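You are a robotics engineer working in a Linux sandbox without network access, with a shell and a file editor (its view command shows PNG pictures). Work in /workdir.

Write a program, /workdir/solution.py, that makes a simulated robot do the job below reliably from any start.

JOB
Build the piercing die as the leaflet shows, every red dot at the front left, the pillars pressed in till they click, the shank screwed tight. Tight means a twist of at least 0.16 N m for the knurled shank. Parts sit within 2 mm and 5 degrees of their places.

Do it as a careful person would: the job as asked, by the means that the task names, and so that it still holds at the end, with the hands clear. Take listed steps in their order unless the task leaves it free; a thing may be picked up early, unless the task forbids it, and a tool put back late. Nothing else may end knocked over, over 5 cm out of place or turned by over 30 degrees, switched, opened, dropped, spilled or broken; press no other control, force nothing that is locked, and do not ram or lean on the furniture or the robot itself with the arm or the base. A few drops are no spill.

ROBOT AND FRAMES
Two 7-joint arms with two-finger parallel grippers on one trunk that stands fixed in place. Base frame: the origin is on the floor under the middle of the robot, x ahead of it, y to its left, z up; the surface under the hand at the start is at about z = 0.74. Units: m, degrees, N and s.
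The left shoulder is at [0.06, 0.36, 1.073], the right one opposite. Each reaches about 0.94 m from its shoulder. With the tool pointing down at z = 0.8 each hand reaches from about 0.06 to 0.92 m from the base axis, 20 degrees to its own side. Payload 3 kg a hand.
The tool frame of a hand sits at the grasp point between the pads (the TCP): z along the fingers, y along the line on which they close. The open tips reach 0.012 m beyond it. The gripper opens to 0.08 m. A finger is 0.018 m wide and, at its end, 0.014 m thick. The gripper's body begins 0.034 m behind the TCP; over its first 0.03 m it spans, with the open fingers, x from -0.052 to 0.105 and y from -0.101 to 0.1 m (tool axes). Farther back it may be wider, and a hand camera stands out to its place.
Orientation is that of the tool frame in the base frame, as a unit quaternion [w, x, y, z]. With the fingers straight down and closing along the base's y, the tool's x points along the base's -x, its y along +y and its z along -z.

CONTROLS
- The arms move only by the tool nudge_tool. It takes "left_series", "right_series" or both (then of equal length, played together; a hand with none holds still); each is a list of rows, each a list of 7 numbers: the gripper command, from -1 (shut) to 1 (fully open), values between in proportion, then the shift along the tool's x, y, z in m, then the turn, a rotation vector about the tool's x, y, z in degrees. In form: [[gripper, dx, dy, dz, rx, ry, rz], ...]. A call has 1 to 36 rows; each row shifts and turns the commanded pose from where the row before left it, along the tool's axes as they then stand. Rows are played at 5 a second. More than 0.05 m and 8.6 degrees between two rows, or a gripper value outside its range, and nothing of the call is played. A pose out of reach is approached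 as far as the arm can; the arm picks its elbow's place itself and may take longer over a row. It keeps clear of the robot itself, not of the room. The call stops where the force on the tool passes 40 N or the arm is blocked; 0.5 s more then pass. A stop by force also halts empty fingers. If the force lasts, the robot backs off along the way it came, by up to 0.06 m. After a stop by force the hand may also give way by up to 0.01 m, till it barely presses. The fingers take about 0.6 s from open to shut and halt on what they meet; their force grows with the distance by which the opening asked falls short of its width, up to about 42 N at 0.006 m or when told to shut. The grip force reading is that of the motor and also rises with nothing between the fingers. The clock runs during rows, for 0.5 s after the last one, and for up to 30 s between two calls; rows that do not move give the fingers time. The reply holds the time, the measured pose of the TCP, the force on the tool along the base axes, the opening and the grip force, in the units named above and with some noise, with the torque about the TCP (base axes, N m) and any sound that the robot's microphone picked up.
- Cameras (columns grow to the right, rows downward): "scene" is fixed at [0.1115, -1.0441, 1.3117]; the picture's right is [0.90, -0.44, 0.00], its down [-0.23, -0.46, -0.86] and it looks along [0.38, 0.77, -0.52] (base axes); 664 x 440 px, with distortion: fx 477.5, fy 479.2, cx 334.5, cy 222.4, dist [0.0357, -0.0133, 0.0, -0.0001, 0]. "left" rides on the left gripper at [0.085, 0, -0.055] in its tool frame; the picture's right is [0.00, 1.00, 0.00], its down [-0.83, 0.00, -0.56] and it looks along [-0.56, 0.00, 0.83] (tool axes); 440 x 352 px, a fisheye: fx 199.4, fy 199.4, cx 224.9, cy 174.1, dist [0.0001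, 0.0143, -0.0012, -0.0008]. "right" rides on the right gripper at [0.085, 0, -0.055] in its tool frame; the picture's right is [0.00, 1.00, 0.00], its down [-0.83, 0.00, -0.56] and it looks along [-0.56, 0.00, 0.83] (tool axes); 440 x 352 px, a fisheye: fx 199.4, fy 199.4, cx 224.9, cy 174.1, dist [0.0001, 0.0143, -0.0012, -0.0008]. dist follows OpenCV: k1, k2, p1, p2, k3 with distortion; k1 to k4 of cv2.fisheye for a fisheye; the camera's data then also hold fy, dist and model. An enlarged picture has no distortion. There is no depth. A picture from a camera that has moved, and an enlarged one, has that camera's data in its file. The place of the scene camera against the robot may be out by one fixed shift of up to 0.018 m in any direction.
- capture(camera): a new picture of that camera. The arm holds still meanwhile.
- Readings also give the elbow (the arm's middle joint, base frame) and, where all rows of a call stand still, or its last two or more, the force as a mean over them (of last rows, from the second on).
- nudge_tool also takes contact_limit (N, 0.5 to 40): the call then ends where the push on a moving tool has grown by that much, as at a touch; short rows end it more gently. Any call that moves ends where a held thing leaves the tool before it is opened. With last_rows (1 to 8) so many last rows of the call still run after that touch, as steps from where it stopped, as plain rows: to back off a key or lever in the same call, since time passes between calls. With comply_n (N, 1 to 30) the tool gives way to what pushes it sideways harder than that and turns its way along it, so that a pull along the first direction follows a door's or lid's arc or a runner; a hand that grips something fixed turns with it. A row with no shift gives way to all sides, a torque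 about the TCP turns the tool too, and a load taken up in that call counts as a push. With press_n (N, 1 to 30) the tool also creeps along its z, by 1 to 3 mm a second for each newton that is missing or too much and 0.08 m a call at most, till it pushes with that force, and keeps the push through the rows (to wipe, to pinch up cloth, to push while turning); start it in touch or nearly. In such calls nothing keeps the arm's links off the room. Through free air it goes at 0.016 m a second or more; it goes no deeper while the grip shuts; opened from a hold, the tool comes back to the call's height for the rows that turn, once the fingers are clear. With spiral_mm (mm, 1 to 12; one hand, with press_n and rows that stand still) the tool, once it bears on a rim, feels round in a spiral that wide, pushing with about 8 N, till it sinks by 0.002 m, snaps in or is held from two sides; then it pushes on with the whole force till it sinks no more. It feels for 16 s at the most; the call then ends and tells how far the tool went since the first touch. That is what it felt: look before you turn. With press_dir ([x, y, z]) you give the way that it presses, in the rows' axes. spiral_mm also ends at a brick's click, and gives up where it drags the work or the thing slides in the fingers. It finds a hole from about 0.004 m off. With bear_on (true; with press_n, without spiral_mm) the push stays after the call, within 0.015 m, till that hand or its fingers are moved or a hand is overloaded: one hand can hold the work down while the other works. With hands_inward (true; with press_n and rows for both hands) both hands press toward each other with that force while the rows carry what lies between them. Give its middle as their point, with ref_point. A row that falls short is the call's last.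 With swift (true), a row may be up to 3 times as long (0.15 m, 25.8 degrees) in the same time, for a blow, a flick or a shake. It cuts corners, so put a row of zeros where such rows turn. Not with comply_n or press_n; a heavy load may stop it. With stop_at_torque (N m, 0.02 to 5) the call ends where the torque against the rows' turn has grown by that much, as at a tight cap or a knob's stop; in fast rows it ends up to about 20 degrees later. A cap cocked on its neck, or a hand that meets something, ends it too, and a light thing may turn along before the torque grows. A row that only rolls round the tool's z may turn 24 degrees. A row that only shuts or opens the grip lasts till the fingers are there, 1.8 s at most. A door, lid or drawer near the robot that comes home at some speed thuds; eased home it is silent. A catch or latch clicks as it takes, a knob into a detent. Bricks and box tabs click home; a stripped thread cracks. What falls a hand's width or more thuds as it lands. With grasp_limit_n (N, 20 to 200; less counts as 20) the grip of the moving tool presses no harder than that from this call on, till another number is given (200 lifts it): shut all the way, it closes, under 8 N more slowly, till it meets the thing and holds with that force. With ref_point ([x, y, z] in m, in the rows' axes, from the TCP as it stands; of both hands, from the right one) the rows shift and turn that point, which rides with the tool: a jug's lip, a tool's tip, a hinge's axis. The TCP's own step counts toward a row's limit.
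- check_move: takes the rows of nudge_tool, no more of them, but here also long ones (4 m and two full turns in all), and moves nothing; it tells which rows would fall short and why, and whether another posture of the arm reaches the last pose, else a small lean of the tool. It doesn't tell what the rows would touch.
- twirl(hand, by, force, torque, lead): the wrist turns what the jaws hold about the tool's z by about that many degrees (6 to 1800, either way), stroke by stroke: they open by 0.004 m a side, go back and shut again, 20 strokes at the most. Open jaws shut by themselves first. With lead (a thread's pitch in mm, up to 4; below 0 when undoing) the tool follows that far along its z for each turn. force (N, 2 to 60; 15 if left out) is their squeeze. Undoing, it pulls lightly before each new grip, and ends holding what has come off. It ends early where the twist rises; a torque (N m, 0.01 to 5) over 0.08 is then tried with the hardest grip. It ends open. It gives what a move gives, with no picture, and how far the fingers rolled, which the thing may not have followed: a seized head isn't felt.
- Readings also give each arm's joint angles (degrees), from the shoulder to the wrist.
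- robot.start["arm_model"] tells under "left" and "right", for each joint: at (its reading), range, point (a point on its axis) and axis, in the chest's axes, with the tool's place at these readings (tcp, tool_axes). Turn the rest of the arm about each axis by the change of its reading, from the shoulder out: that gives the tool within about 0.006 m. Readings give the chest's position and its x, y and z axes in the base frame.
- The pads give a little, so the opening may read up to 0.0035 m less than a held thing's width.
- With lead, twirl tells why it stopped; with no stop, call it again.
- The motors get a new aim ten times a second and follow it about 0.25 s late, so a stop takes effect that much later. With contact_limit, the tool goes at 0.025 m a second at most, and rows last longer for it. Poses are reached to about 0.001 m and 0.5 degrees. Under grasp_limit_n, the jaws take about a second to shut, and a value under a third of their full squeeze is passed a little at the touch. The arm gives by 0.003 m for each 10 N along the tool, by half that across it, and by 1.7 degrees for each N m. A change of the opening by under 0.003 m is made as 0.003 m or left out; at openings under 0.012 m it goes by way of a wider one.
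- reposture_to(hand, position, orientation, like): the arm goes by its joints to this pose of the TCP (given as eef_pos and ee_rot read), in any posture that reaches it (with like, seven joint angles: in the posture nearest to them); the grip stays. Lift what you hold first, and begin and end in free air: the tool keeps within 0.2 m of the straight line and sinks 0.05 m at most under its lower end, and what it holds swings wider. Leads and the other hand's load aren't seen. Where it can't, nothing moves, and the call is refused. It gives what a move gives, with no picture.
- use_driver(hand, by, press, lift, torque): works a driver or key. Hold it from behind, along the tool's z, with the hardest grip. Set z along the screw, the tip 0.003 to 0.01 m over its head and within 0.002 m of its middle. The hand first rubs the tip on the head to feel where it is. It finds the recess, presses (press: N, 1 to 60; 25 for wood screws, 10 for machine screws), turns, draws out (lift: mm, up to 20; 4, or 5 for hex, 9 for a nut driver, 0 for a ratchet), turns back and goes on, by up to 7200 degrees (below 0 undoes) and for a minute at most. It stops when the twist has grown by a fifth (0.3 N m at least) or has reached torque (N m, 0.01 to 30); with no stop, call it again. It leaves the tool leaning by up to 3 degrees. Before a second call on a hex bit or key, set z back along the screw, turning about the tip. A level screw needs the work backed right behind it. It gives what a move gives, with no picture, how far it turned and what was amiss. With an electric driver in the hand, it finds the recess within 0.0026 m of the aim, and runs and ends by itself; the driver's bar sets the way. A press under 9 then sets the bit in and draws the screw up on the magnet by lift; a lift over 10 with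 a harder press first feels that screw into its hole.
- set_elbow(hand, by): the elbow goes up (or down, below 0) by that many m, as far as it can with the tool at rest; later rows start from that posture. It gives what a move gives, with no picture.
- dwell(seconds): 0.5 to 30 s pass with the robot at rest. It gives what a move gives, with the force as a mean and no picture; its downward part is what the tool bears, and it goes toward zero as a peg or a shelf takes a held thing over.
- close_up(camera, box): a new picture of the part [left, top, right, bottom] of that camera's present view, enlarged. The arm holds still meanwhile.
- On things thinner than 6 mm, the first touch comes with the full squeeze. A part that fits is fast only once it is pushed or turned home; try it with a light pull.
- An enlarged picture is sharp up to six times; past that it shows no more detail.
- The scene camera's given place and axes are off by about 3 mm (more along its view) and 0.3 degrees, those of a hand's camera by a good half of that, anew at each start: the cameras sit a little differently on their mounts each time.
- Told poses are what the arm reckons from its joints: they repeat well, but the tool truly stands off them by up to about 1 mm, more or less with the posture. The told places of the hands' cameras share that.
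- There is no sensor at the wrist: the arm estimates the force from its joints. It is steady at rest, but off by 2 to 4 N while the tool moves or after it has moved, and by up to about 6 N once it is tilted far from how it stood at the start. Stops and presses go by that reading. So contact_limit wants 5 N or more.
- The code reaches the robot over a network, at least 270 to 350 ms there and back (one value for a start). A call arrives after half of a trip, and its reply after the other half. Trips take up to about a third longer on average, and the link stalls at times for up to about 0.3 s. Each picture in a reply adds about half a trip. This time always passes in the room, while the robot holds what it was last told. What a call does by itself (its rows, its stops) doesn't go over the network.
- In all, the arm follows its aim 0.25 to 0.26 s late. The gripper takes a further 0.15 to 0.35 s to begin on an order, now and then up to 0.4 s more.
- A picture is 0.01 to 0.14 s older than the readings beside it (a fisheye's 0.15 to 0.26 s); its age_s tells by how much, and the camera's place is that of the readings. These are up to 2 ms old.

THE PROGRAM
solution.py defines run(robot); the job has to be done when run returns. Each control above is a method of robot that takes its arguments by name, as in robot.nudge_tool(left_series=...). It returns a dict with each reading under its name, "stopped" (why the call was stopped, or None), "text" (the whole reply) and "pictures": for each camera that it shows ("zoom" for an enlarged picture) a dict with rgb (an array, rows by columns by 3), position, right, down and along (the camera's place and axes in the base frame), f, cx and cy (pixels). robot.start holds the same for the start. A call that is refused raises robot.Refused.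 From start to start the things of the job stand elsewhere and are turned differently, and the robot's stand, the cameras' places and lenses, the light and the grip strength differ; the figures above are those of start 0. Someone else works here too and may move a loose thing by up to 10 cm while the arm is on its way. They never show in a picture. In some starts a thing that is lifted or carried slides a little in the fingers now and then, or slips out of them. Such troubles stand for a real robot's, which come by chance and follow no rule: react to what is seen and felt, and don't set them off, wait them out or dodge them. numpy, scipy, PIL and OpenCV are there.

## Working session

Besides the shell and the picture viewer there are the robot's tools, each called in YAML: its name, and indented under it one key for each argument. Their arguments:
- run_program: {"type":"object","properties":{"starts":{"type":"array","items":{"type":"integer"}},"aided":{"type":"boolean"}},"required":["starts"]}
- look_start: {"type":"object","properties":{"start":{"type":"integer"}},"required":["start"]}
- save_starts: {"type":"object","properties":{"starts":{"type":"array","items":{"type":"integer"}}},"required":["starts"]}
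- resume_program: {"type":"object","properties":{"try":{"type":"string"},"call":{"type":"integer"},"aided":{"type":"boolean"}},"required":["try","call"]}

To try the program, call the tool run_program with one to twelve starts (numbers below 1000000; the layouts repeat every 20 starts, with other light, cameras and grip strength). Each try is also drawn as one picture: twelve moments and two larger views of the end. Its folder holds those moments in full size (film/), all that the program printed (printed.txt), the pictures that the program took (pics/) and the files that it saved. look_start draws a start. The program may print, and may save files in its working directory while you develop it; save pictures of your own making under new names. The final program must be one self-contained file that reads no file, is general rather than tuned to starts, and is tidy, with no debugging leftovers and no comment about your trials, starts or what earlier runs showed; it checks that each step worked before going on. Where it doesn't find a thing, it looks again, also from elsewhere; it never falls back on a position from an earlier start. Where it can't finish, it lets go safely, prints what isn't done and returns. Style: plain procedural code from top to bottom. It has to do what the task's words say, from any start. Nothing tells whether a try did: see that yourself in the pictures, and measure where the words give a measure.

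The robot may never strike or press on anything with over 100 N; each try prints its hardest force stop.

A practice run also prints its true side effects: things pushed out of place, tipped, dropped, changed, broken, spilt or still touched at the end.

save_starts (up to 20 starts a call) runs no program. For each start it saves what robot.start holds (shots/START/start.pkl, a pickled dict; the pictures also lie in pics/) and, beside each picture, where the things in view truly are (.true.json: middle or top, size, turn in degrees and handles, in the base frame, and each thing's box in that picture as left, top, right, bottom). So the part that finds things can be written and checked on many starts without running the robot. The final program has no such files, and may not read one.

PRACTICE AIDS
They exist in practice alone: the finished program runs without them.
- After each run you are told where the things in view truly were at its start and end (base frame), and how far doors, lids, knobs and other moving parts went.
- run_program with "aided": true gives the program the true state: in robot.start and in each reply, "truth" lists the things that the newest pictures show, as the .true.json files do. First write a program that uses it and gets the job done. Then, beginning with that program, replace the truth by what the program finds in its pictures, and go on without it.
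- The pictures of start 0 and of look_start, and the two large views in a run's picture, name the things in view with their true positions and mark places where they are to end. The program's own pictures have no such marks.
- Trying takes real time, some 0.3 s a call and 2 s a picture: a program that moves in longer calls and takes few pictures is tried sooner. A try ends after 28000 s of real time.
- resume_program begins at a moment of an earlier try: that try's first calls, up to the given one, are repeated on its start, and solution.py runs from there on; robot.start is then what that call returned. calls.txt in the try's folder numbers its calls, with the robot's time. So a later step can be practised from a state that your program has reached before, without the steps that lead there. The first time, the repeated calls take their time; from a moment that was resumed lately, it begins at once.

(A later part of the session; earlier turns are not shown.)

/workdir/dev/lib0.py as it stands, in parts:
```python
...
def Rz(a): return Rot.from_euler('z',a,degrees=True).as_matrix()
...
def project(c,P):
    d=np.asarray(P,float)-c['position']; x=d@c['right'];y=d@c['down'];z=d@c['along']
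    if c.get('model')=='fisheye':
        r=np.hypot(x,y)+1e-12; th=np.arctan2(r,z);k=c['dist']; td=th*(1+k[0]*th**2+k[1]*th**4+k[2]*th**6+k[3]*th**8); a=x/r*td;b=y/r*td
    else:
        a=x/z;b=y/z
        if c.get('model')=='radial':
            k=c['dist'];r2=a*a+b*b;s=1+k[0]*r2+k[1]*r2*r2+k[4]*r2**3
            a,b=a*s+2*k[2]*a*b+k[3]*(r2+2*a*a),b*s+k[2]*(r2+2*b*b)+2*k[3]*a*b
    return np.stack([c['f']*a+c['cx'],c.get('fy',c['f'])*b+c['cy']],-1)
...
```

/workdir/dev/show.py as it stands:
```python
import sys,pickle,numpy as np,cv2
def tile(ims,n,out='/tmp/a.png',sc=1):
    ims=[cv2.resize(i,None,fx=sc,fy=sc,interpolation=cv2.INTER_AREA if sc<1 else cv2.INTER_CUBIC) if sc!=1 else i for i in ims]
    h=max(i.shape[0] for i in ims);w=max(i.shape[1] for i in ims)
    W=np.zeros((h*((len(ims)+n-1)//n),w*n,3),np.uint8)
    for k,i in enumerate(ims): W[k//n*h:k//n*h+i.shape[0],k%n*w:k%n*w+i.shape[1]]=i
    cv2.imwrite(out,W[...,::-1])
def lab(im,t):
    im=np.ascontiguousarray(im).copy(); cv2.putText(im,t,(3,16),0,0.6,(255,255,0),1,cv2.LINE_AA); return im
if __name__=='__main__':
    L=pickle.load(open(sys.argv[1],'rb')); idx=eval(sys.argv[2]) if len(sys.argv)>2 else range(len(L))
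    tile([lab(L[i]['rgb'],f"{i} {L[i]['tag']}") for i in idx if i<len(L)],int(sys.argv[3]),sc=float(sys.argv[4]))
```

View /tmp/a.png

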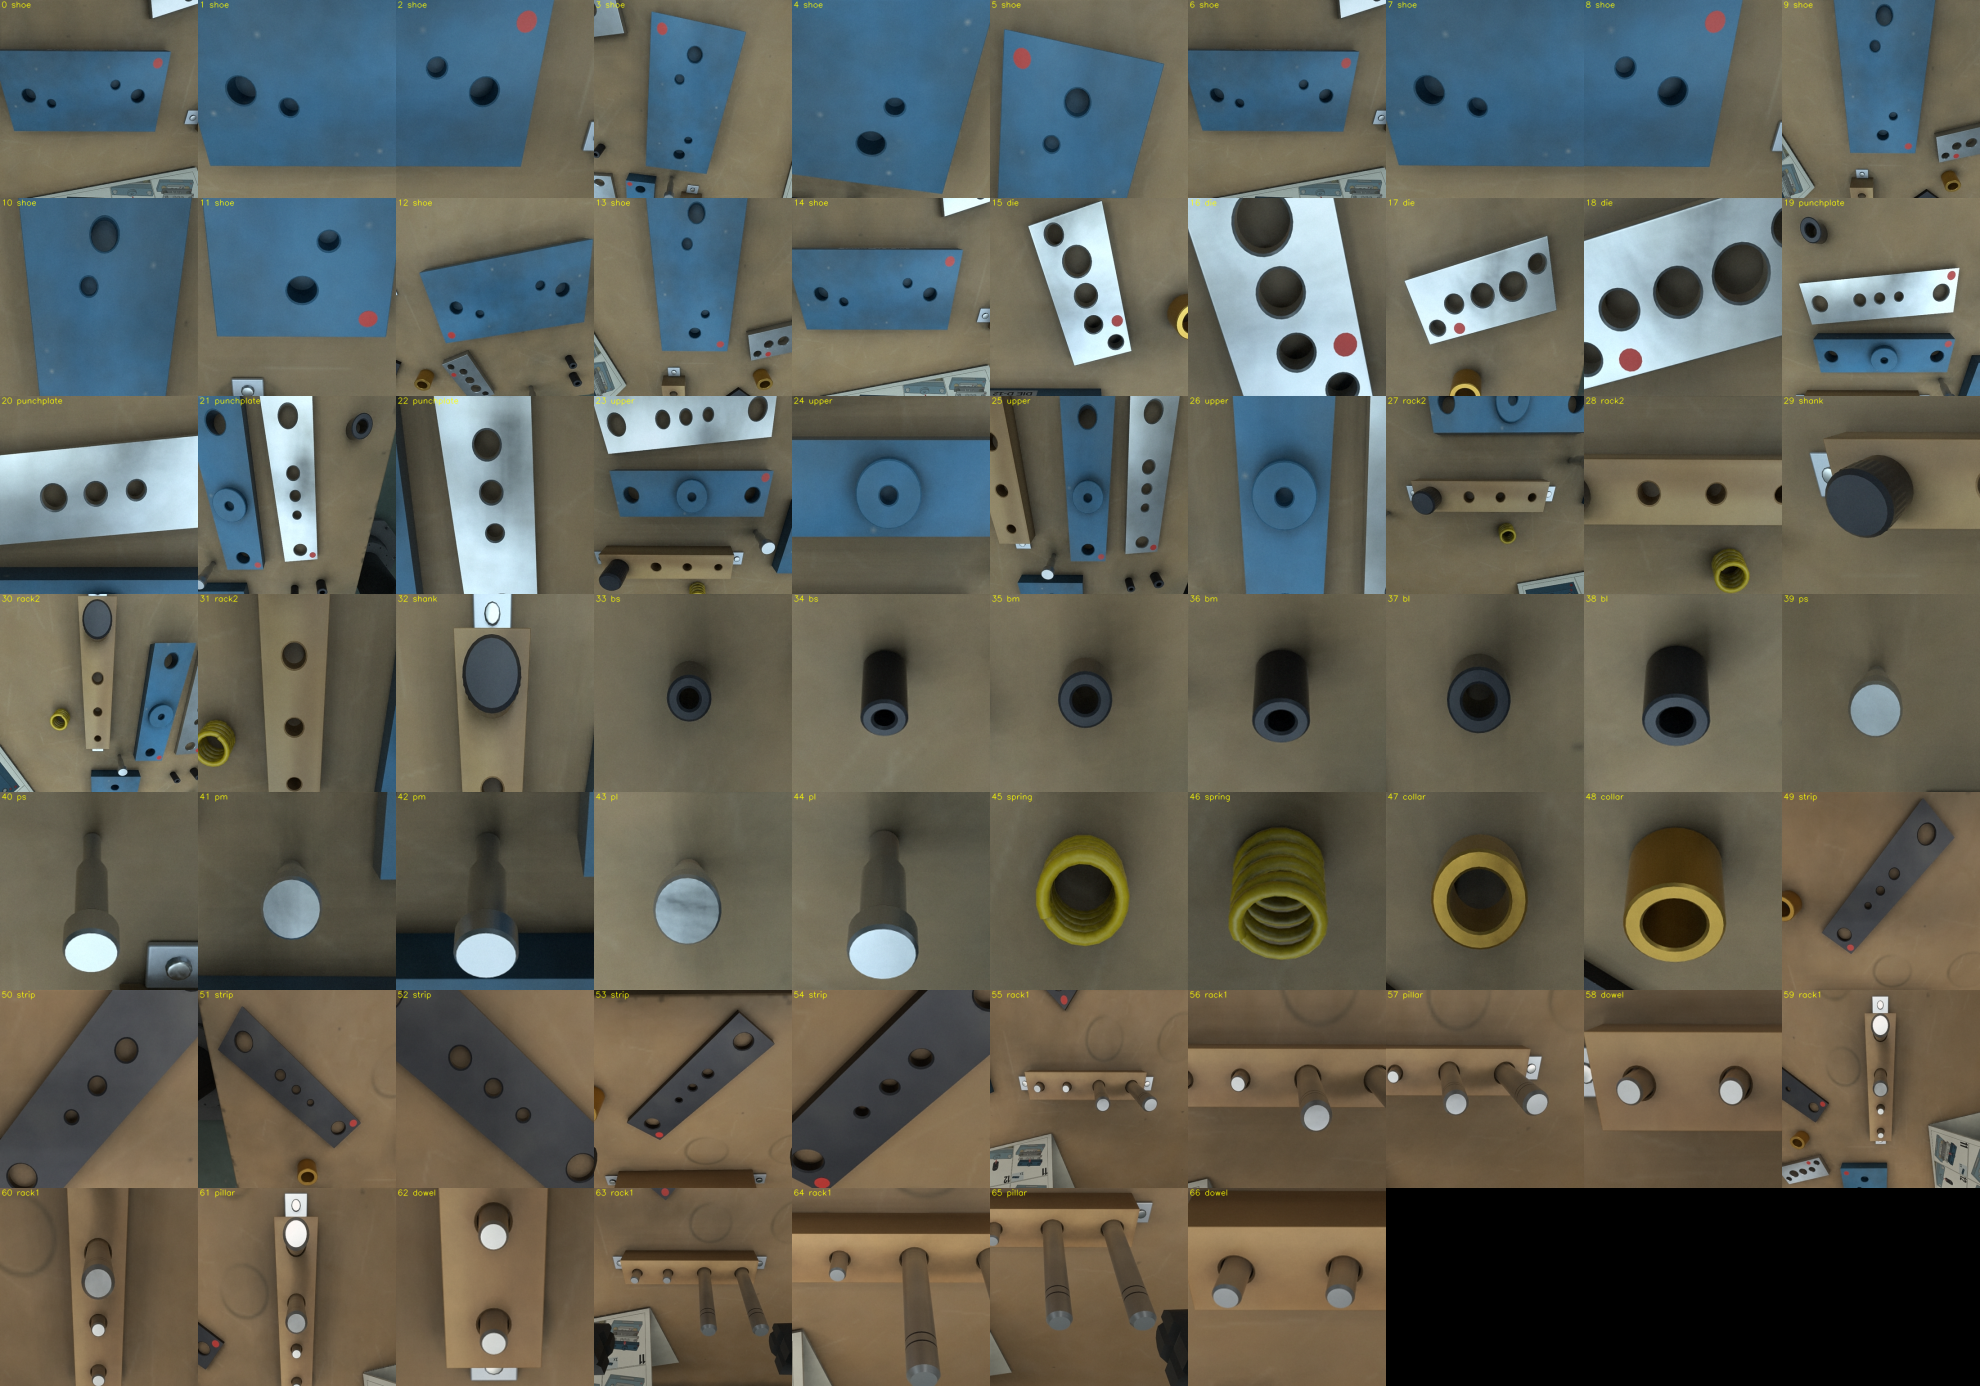

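```bash
cd /workdir; cat > dev/ortho.py <<'E'
import sys; sys.path.insert(0,'/workdir/dev')
from lib0 import *
from show import *
def plane(p,o,u,v,hu,hv,s,grid=10):
    a=(np.arange(int(2*hu*s))+.5)/s-hu;b=hv-(np.arange(int(2*hv*s))+.5)/s
    P=np.array(o)+a[None,:,None]*1e-3*np.array(u)+b[:,None,None]*1e-3*np.array(v)
    m=project(p,P).astype(np.float32); im=cv2.remap(p['rgb'],m[...,0],m[...,1],cv2.INTER_CUBIC)
    im=(255*(im/255.)**0.7).astype(np.uint8)
    for g in range(-500,500,grid):
        x=int((g+hu)*s);y=int((hv-g)*s)
        cv2.line(im,(x,0),(x,8),(255,255,255));cv2.line(im,(0,y),(8,y),(255,255,255))
        if g%(2*grid)==0: cv2.putText(im,str(g),(x+1,20),0,.35,(255,255,255)); cv2.putText(im,str(g),(10,y+4),0,.35,(255,255,255))
        for g2 in range(-500,500,grid): cv2.circle(im,(x,int((hv-g2)*s)),1,(0,255,0),-1)
    return im
def top(p,c,yaw,hu,hv,s,grid=10):
    a=np.radians(yaw); return plane(p,c,[np.cos(a),np.sin(a),0],[-np.sin(a),np.cos(a),0],hu,hv,s,grid)
def side(p,c,hu,hv,s,grid=5):
    d=np.array(c)-p['position'];d[2]=0;d/=np.linalg.norm(d); return plane(p,c,[d[1],-d[0],0],[0,0,1],hu,hv,s,grid)
E
python3 - <<'E'
import sys; sys.path.insert(0,'dev')
from ortho import *
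L=pickle.load(open('runs/004_start0/log.pkl','rb'))
ims=[top(L[0],[0.53,-0.22,0.765],-90,120,60,4),top(L[15],[0.376,-0.145,0.756],-164,60,30,8,5),top(L[19],[0.385,-0.494,0.75],-85,120,40,4),top(L[23],[0.462,-0.488,0.765],-90,120,40,4),top(L[49],[0.377,0.058,0.748],139,120,40,4),top(L[55],[0.565,0.04,0.771],-90,120,40,4),top(L[27],[0.565,-0.52,0.771],-90,120,40,4)]
tile(ims,2)
E
```

```text
(no output)
```

View /tmp/a.png

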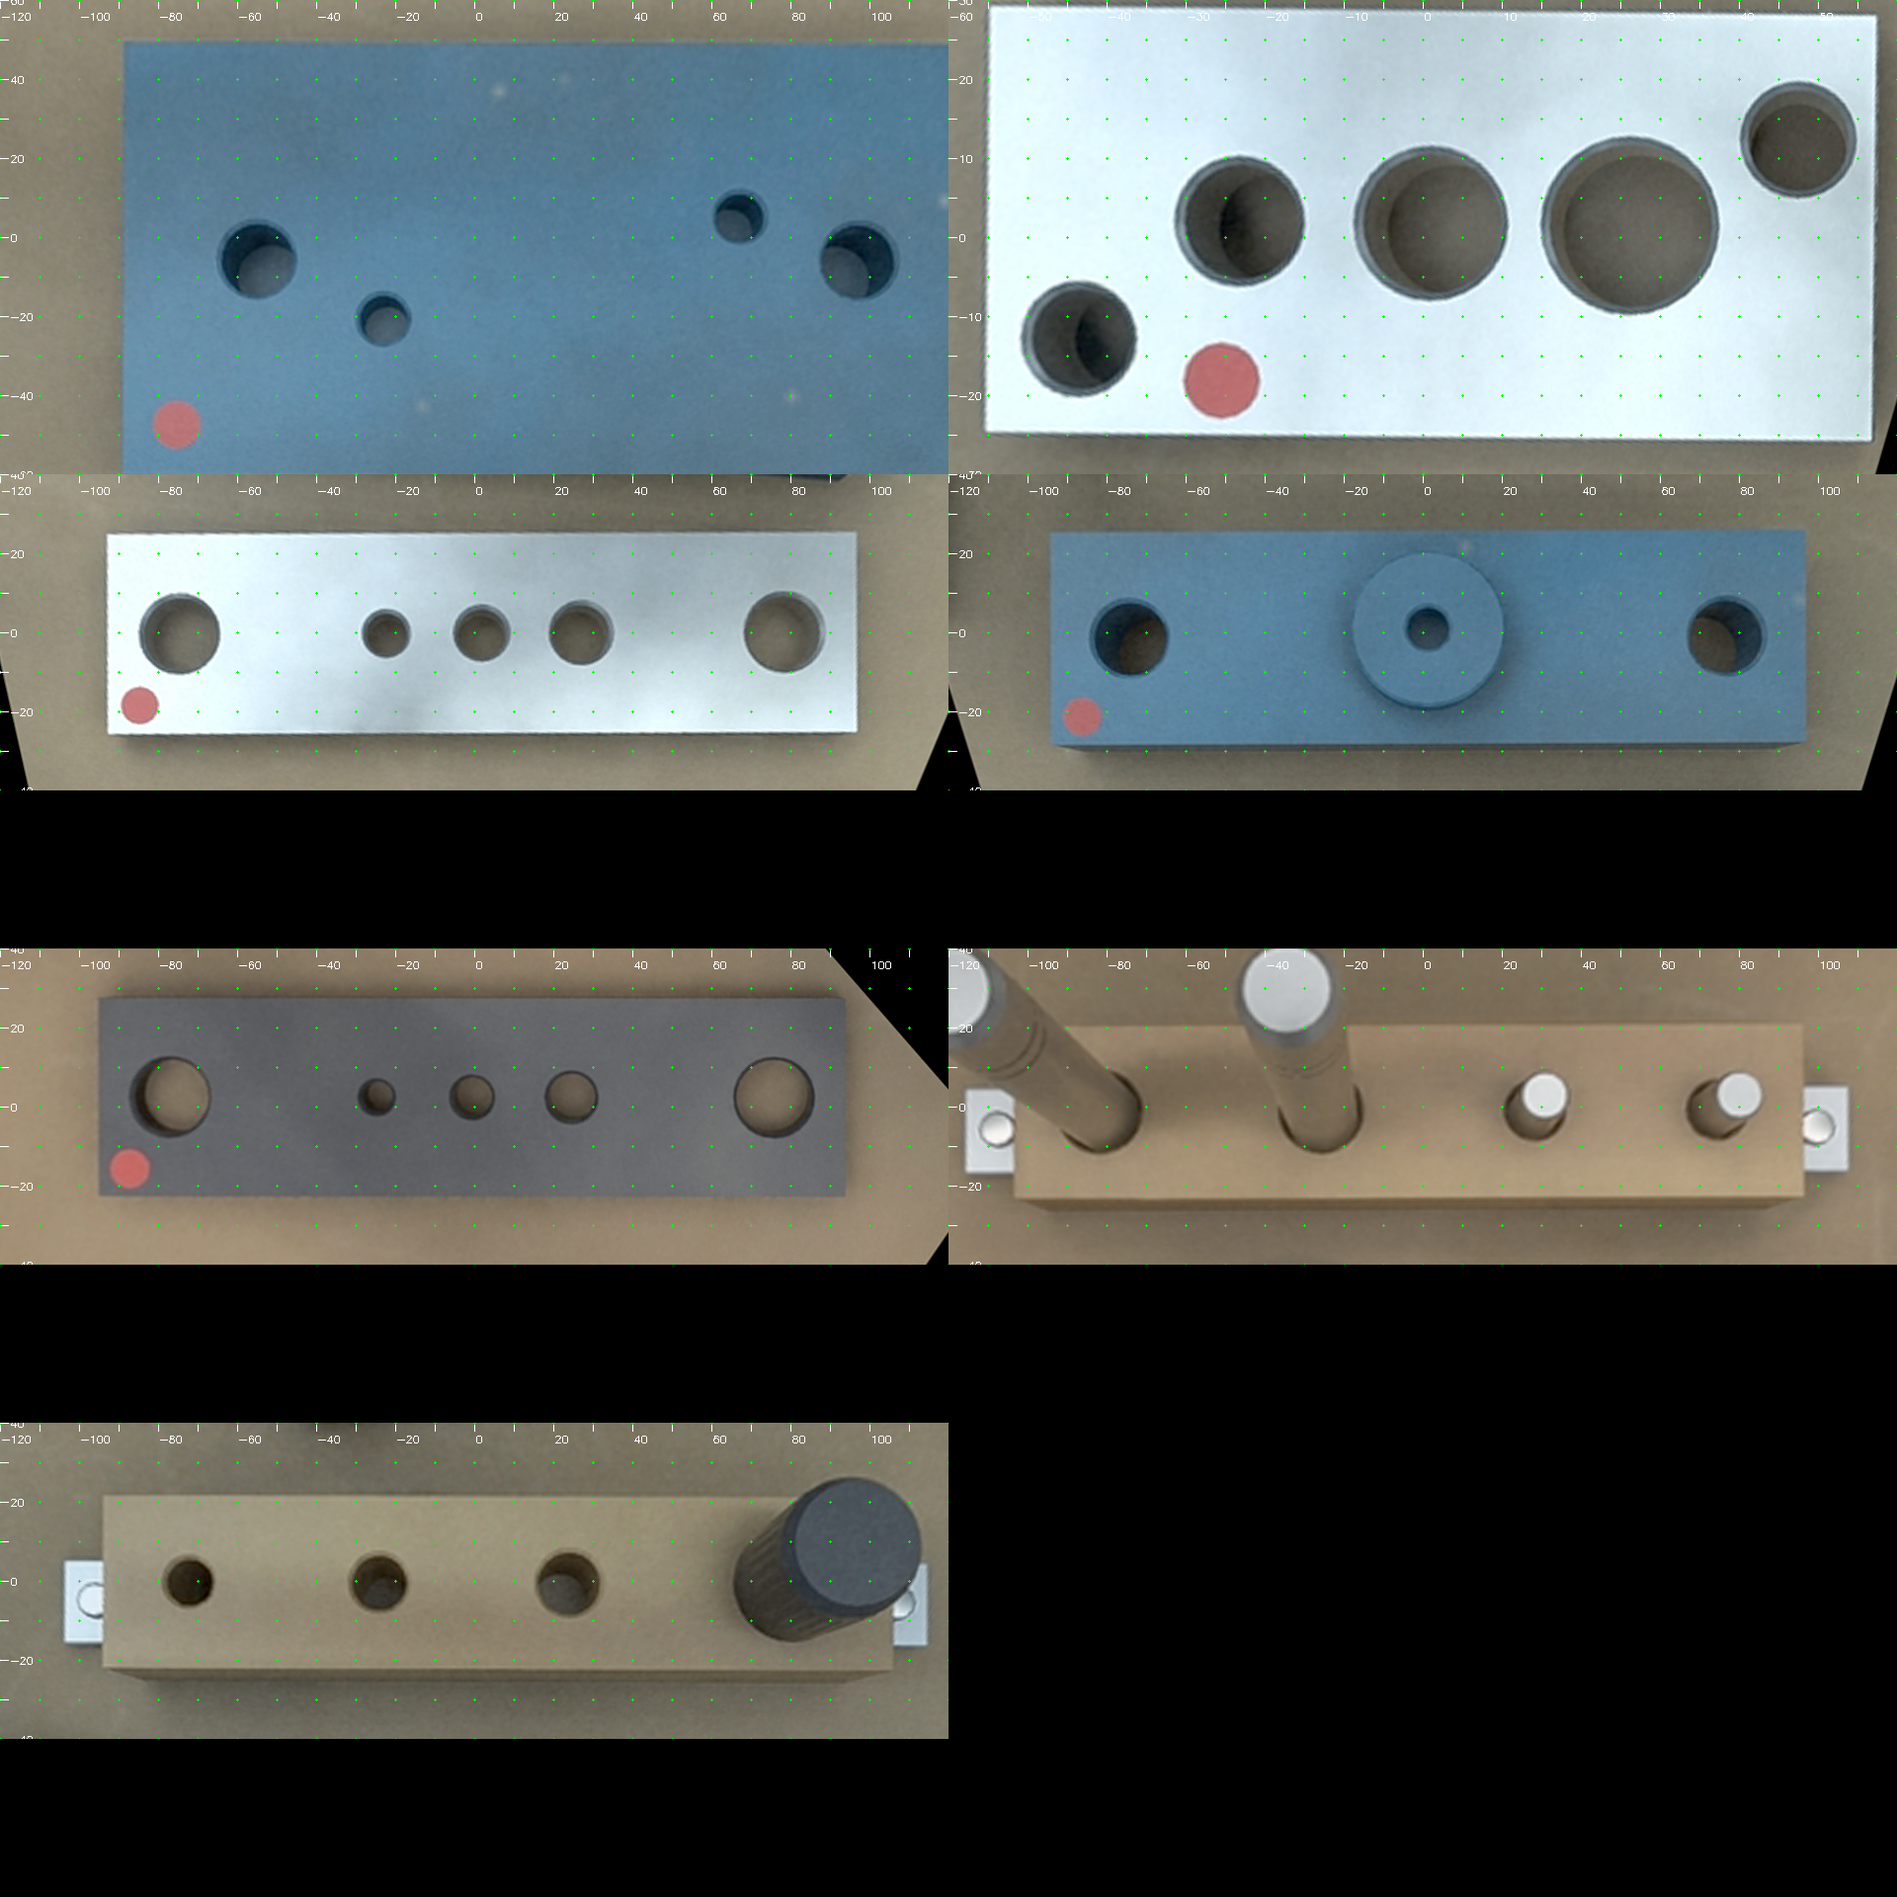

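```bash
cd /workdir; cat > dev/fit0.py <<'E'
import sys; sys.path.insert(0,'/workdir/dev')
from ortho import *
Z=np.array([0,0,1.])
def ring(x,y,z,r,n=40):
    a=np.arange(n)*2*np.pi/n;c,s=np.cos(a),np.sin(a)
    return np.c_[x+r*c,y+r*s,z+0*a],np.c_[-s,c,0*a]
def seg(a,b,n=24):
    a,b=np.array(a,float),np.array(b,float);t=(np.arange(n)+1)/(n+1)
    return a+t[:,None]*(b-a),np.tile((b-a)/np.linalg.norm(b-a),(n,1))
def rect(L,W,z):
    c=[(-L/2,-W/2,z),(L/2,-W/2,z),(L/2,W/2,z),(-L/2,W/2,z)]
    return [seg(c[i],c[(i+1)%4],40 if i%2==0 else 20) for i in range(4)]
def mounted(p,m):
    A=np.c_[p['right'],p['down'],p['along']]; U,_,V=np.linalg.svd(A);A=U@V
    B=A@Rot.from_rotvec(np.radians(m[3:])).as_matrix()
    return dict(p,position=p['position']+A@m[:3]*1e-3,right=B[:,0],down=B[:,1],along=B[:,2])
def hits(p,P,T,reach):
    u=project(p,P);t=project(p,P+T*1e-4)-u;t/=np.linalg.norm(t,axis=1,keepdims=True)+1e-12;n=np.c_[t[:,1],-t[:,0]]
    s=np.arange(-reach-1.5,reach+1.6,.5)
    if 'soft' not in p: p['soft']=cv2.GaussianBlur(p['rgb'].astype(np.float32),(0,0),0.6)
    pr=0
    for k in(-1.5,0,1.5):
        m=(u[:,None]+s[None,:,None]*n[:,None]+k*t[:,None]).astype(np.float32)
        pr=pr+cv2.remap(p['soft'],m[...,0],m[...,1],cv2.INTER_CUBIC,borderMode=cv2.BORDER_REPLICATE)/3
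    g=np.linalg.norm(pr[:,2:]-pr[:,:-2],axis=2);s=s[1:-1]
    a,b,c=g[:,:-2],g[:,1:-1],g[:,2:]
    pk=(b>=a)&(b>c)&(b>3); off=s[1:-1]+0.25*(a-c)/np.minimum(a-2*b+c,-1e-6)
    ok=(u>3).all(1)&(u<436).all(1)
    return u,n,np.where(pk,off,0),b*pk*ok[:,None]
def fit(pics,model,x,free,sched=(8,6,4,3,2,1.5,1,1,.8,.8)):
    "model(x,i)->pic,P,T ; x dict, free dict name->sigma"
    x=dict(x);x0=dict(x);ks=list(free)
    for sg in sched:
        H=np.diag([1/free[k]**2 for k in ks]);b=np.array([(x0[k]-x[k])/free[k]**2 for k in ks]);st=[]
        for i in range(len(pics)):
            p,P,T=model(x,i);u,n,off,g=hits(p,P,T,int(3*sg+1));pics[i]['soft']=p['soft']
            w=g/(g+15)*np.exp(-.5*(off/sg)**2);j=w.argmax(1);r=off[np.arange(len(j)),j];w=w.max(1)
            J=[]
            for k in ks:
                p2,P2,_=model(dict(x,**{k:x[k]+.01}),i);J.append(((project(p2,P2)-u)*n).sum(1)/.01)
            J=np.array(J).T;H+=J.T@(J*w[:,None]);b+=J.T@(w*r);st.append((np.sqrt((w*r*r).sum()/(w.sum()+1e-9)),w.mean()))
        d=np.linalg.solve(H,b)
        for k,v in zip(ks,d): x[k]+=v
    return x,np.array(st)
def draw(p,P,sc=2):
    im=cv2.resize((255*(p['rgb']/255.)**.7).astype(np.uint8),None,fx=sc,fy=sc,interpolation=cv2.INTER_CUBIC)
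    for u in (project(p,P)+.5)*sc-.5:
        if abs(u).max()<5000: cv2.circle(im,(int(round(u[0])),int(round(u[1]))),1,(0,255,0),-1)
    return im
def place(x,fs):
    P=np.vstack([f[0] for f in fs]);T=np.vstack([f[1] for f in fs]);R=Rz(x['yaw'])
    return (P@R.T+[x['X'],x['Y'],x['Z']])*1e-3,T@R.T
M=['m0','m1','m2','m3','m4','m5']
def mt(x): return np.array([x[k] for k in M])
def pr(x,ks=None): print({k:round(float(v),2) for k,v in x.items() if ks is None or k in ks})
E
cat > dev/m1.py <<'E'
from fit0 import *
L=pickle.load(open('/workdir/runs/004_start0/log.pkl','rb'))
pics=L[:15]
x=dict(X=524.5,Y=-241,Z=765,yaw=-90,L=220,W=110,p=76,pr=10,pi=9,d1x=-44.5,d1y=-15,d2x=45,d2y=11,dr=7,di=6,ox=-96.5,oy=-42,orr=6,**{k:0 for k in M})
def model(x,i):
    fs=rect(x['L'],x['W'],0)+[ring(x['ox'],x['oy'],0,x['orr'])]
    for s in(-1,1): fs+=[ring(s*x['p'],0,0,x['pr']),ring(s*x['p'],0,x['pi']-x['pr'],x['pi'])]
    for k in '12': fs+=[ring(x[f'd{k}x'],x[f'd{k}y'],0,x['dr']),ring(x[f'd{k}x'],x[f'd{k}y'],x['di']-x['dr'],x['di'])]
    return (mounted(pics[i],mt(x)),*place(x,fs))
f0=dict(X=10,Y=10,Z=5,yaw=3,L=3,W=3,m0=2,m1=2,m2=2,m3=.3,m4=.3,m5=.3)
x,st=fit(pics,model,x,f0,(14,10,8,6,4,3,2,2));pr(x)
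x,st=fit(pics,model,x,dict(f0,p=1,pr=1,pi=1,d1x=1,d1y=1,d2x=1,d2y=1,dr=1,di=1,ox=1,oy=1,orr=1),(3,2,2,1.5,1.5,1,1,1));pr(x);print(st.T)
tile([draw(*model(x,i)[:2]) for i in(1,2,10,11)],2)
E
cd dev; time python3 m1.py
```

```text
{'X': 525.13, 'Y': -239.45, 'Z': 765.28, 'yaw': -90.35, 'L': 219.87, 'W': 109.4, 'p': 76.0, 'pr': 10.0, 'pi': 9.0, 'd1x': -44.5, 'd1y': -15.0, 'd2x': 45.0, 'd2y': 11.0, 'dr': 7.0, 'di': 6.0, 'ox': -96.5, 'oy': -42.0, 'orr': 6.0, 'm0': 2.63, 'm1': 2.31, 'm2': 1.53, 'm3': 0.36, 'm4': -0.15, 'm5': 0.1}
{'X': 524.99, 'Y': -238.93, 'Z': 766.87, 'yaw': -90.8, 'L': 218.06, 'W': 108.67, 'p': 75.46, 'pr': 10.11, 'pi': 9.17, 'd1x': -43.72, 'd1y': -14.92, 'd2x': 45.66, 'd2y': 10.9, 'dr': 7.03, 'di': 6.12, 'ox': -95.45, 'oy': -41.67, 'orr': 5.91, 'm0': 2.38, 'm1': 2.59, 'm2': 1.82, 'm3': 0.34, 'm4': -0.24, 'm5': 0.57}
[[0.4021 0.4073 0.5564 0.4309 0.5404 0.3327 0.3912 0.3903 0.2885 0.4227 0.2772 0.3594 0.5133 0.4025 0.4407]
 [0.6059 0.2235 0.2655 0.6129 0.2295 0.3353 0.6025 0.2276 0.3024 0.5763 0.2641 0.3155 0.585  0.5923 0.6048]]
real	0m3.617s
user	0m3.655s
sys	0m0.147s
```

View /tmp/a.png

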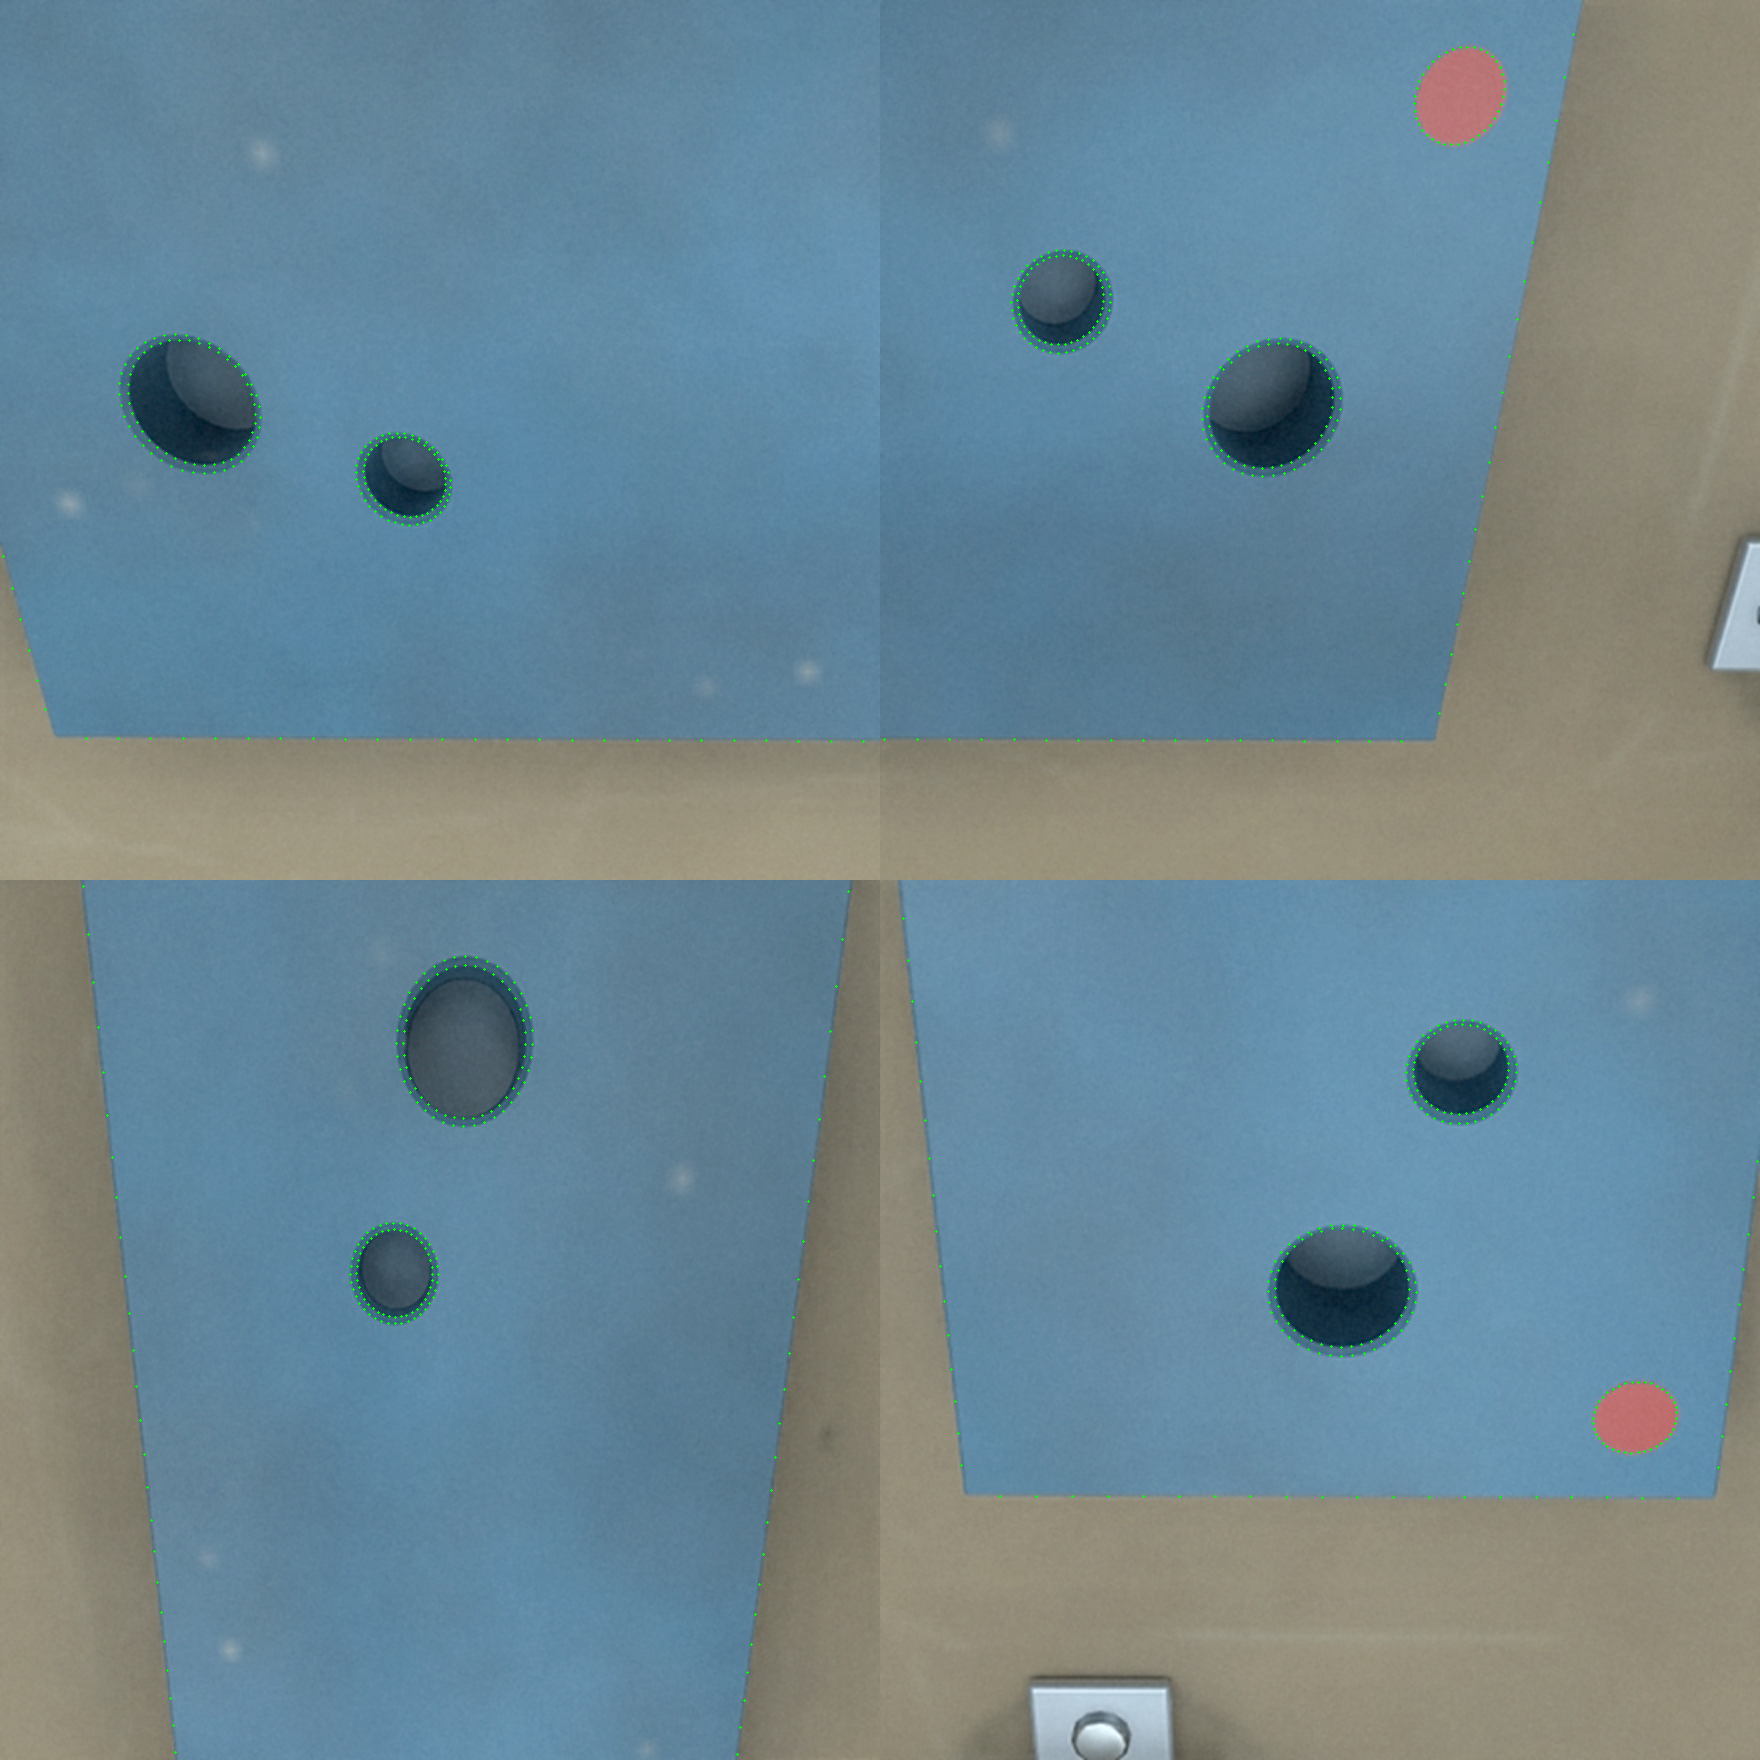

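```bash
cd /workdir/dev; cat > m2.py <<'E'
from fit0 import *
L=pickle.load(open('/workdir/runs/004_start0/log.pkl','rb'))
m=dict(zip(M,[2.38,2.59,1.82,.34,-.24,.2]))
def plate(idx,X,Y,Zt,yaw,Ln,W,holes,dot,m):
    pics=[L[i] for i in idx]
    x=dict(X=X,Y=Y,Z=Zt,yaw=yaw,L=Ln,W=W,ox=dot[0],oy=dot[1],orr=dot[2],**m)
    for j,h in enumerate(holes): x.update({f'x{j}':h[0],f'y{j}':h[1],f'z{j}':h[3] if len(h)>3 else 0,f'r{j}':h[2],f'c{j}':0.9})
    for i in range(len(pics)): x.update({f'a{i}':0,f'b{i}':0,f'e{i}':0,f'w{i}':0})
    def model(x,i):
        fs=rect(x['L'],x['W'],0)+[ring(x['ox'],x['oy'],0,x['orr'])]
        for j in range(len(holes)): fs+=[ring(x[f'x{j}'],x[f'y{j}'],x[f'z{j}'],x[f'r{j}']),ring(x[f'x{j}'],x[f'y{j}'],x[f'z{j}']-x[f'c{j}'],x[f'r{j}']-x[f'c{j}'])]
        k=i//2
        return (mounted(pics[i],mt(x)),*place(dict(x,X=x['X']+x[f'a{k}'],Y=x['Y']+x[f'b{k}'],Z=x['Z']+x[f'e{k}'],yaw=x['yaw']+x[f'w{k}']),fs))
    f0={f'{c}{k}':3 for c in 'abew' for k in range(len(pics)//2)}
    x,st=fit(pics,model,x,f0,(10,8,6,4,3,2,2))
    f1=dict(f0,ox=1,oy=1,orr=1,W=1)
    for j in range(len(holes)): f1.update({f'{c}{j}':1 for c in 'xyrc'})
    x,st=fit(pics,model,x,f1,(3,2,2,1.5,1,1,1,.8,.8,.8));print(st.T);pr(x,f0);pr(x,['ox','oy','orr','W'])
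    for j in range(len(holes)): pr(x,[f'{c}{j}' for c in 'xyrc'])
    return draw(*model(x,1)[:2],sc=1.5)
ims=[plate(range(15,19),376,-145,756,-164,112,54,[(-45,-14,7.25),(-25,0,8.25),(-1,0,9.75),(24,0,11.25),(45,12,7.25)],(-27,-20,4.7),m),
plate(range(19,23),385,-494,750,-85,188,50,[(-76,0,10.2),(-24,0,6.2),(0,0,7.2),(25,0,8.2),(76,0,10.2)],(-86,-18,4.7),m),
plate(range(23,27),462,-488,765,-90,192,54,[(-76,0,10.2),(0,0,6,8),(0,0,19,8),(76,0,10.2)],(-88,-20,4.7),m),
plate(range(49,55),377,58,748,139,188,50,[(-76,0,10.2),(-24,0,4.8),(0,0,5.8),(25,0,6.8),(76,0,10.2)],(-86,-18,4.7),{k:0 for k in M})]
tile(ims,4,sc=.75)
mm=mt(m)
T=dict(bs=[0.387,-0.338,0.753],bm=[0.342,-0.349,0.753],bl=[0.321,-0.561,0.753],ps=[0.598,-0.692,0.768],pm=[0.518,-0.39,0.768],pl=[0.322,-0.263,0.768],spring=[0.43,-0.678,0.756],collar=[0.392,-0.059,0.755])
tile([side(mounted(L[i],mm),T[L[i]['tag']],17,45,9) for i in (34,38,40,42,44,46)],6,'/tmp/b.png')
E
python3 m2.py
```

```text
[[0.3258 0.2593 0.2845 0.2734]
 [0.7121 0.4665 0.7261 0.4838]]
{'a0': 1.15, 'b0': -0.13, 'e0': 0.0, 'w0': -0.87, 'a1': 0.33, 'b1': 1.42, 'e1': -0.6, 'w1': -0.88}
{'W': 53.73, 'ox': -26.29, 'oy': -20.14, 'orr': 4.8}
{'x0': -43.84, 'y0': -14.57, 'r0': 6.71, 'c0': 0.01}
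{'x1': -24.25, 'y1': 0.0, 'r1': 8.28, 'c1': 1.01}
{'x2': -0.09, 'y2': -0.01, 'r2': 9.79, 'c2': 1.02}
{'x3': 25.1, 'y3': -0.02, 'r3': 11.3, 'c3': 1.01}
{'x4': 46.22, 'y4': 11.73, 'r4': 6.85, 'c4': 0.02}
[[0.2451 0.3135 0.2016 0.3024]
 [0.8347 0.4015 0.836  0.408 ]]
{'a0': 1.48, 'b0': -0.21, 'e0': 1.58, 'w0': -0.11, 'a1': 0.96, 'b1': 0.78, 'e1': 1.09, 'w1': -0.15}
{'W': 50.12, 'ox': -86.0, 'oy': -18.0, 'orr': 4.64}
{'x0': -75.97, 'y0': -0.04, 'r0': 10.17, 'c0': 0.01}
{'x1': -24.29, 'y1': 0.01, 'r1': 6.2, 'c1': 0.0}
{'x2': -0.29, 'y2': 0.01, 'r2': 7.21, 'c2': -0.0}
{'x3': 24.73, 'y3': 0.0, 'r3': 8.22, 'c3': 0.03}
{'x4': 75.89, 'y4': 0.0, 'r4': 10.29, 'c4': 0.01}
[[0.3595 0.6306 0.3415 0.3556]
 [0.6    0.1771 0.5676 0.2494]]
{'a0': 0.84, 'b0': 0.28, 'e0': -1.49, 'w0': -0.05, 'a1': 0.18, 'b1': 2.06, 'e1': -2.92, 'w1': -0.12}
{'W': 54.15, 'ox': -88.04, 'oy': -19.99, 'orr': 4.71}
{'x0': -75.97, 'y0': -0.01, 'r0': 10.09, 'c0': 0.83}
{'x1': -0.29, 'y1': 0.04, 'r1': 5.27, 'c1': 0.0}
{'x2': -0.45, 'y2': -0.01, 'r2': 18.54, 'c2': -0.0}
{'x3': 75.91, 'y3': -0.21, 'r3': 10.05, 'c3': 0.52}
[[0.3757 0.2377 0.2894 0.1858 0.2624 0.2647]
 [0.5276 0.3444 0.5325 0.3388 0.6191 0.4109]]
{'a0': -1.39, 'b0': -1.87, 'e0': 1.64, 'w0': -0.01, 'a1': -1.11, 'b1': -0.78, 'e1': 1.5, 'w1': -0.03, 'a2': -1.51, 'b2': -1.5, 'e2': 1.26, 'w2': -0.01}
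{'W': 49.97, 'ox': -86.15, 'oy': -18.05, 'orr': 4.77}
{'x0': -76.08, 'y0': -0.02, 'r0': 10.3, 'c0': 1.01}
{'x1': -24.07, 'y1': -0.03, 'r1': 4.81, 'c1': 1.0}
{'x2': -0.05, 'y2': -0.03, 'r2': 5.82, 'c2': 1.0}
{'x3': 24.94, 'y3': -0.04, 'r3': 6.82, 'c3': 1.0}
{'x4': 75.93, 'y4': 0.06, 'r4': 10.32, 'c4': 0.01}
```

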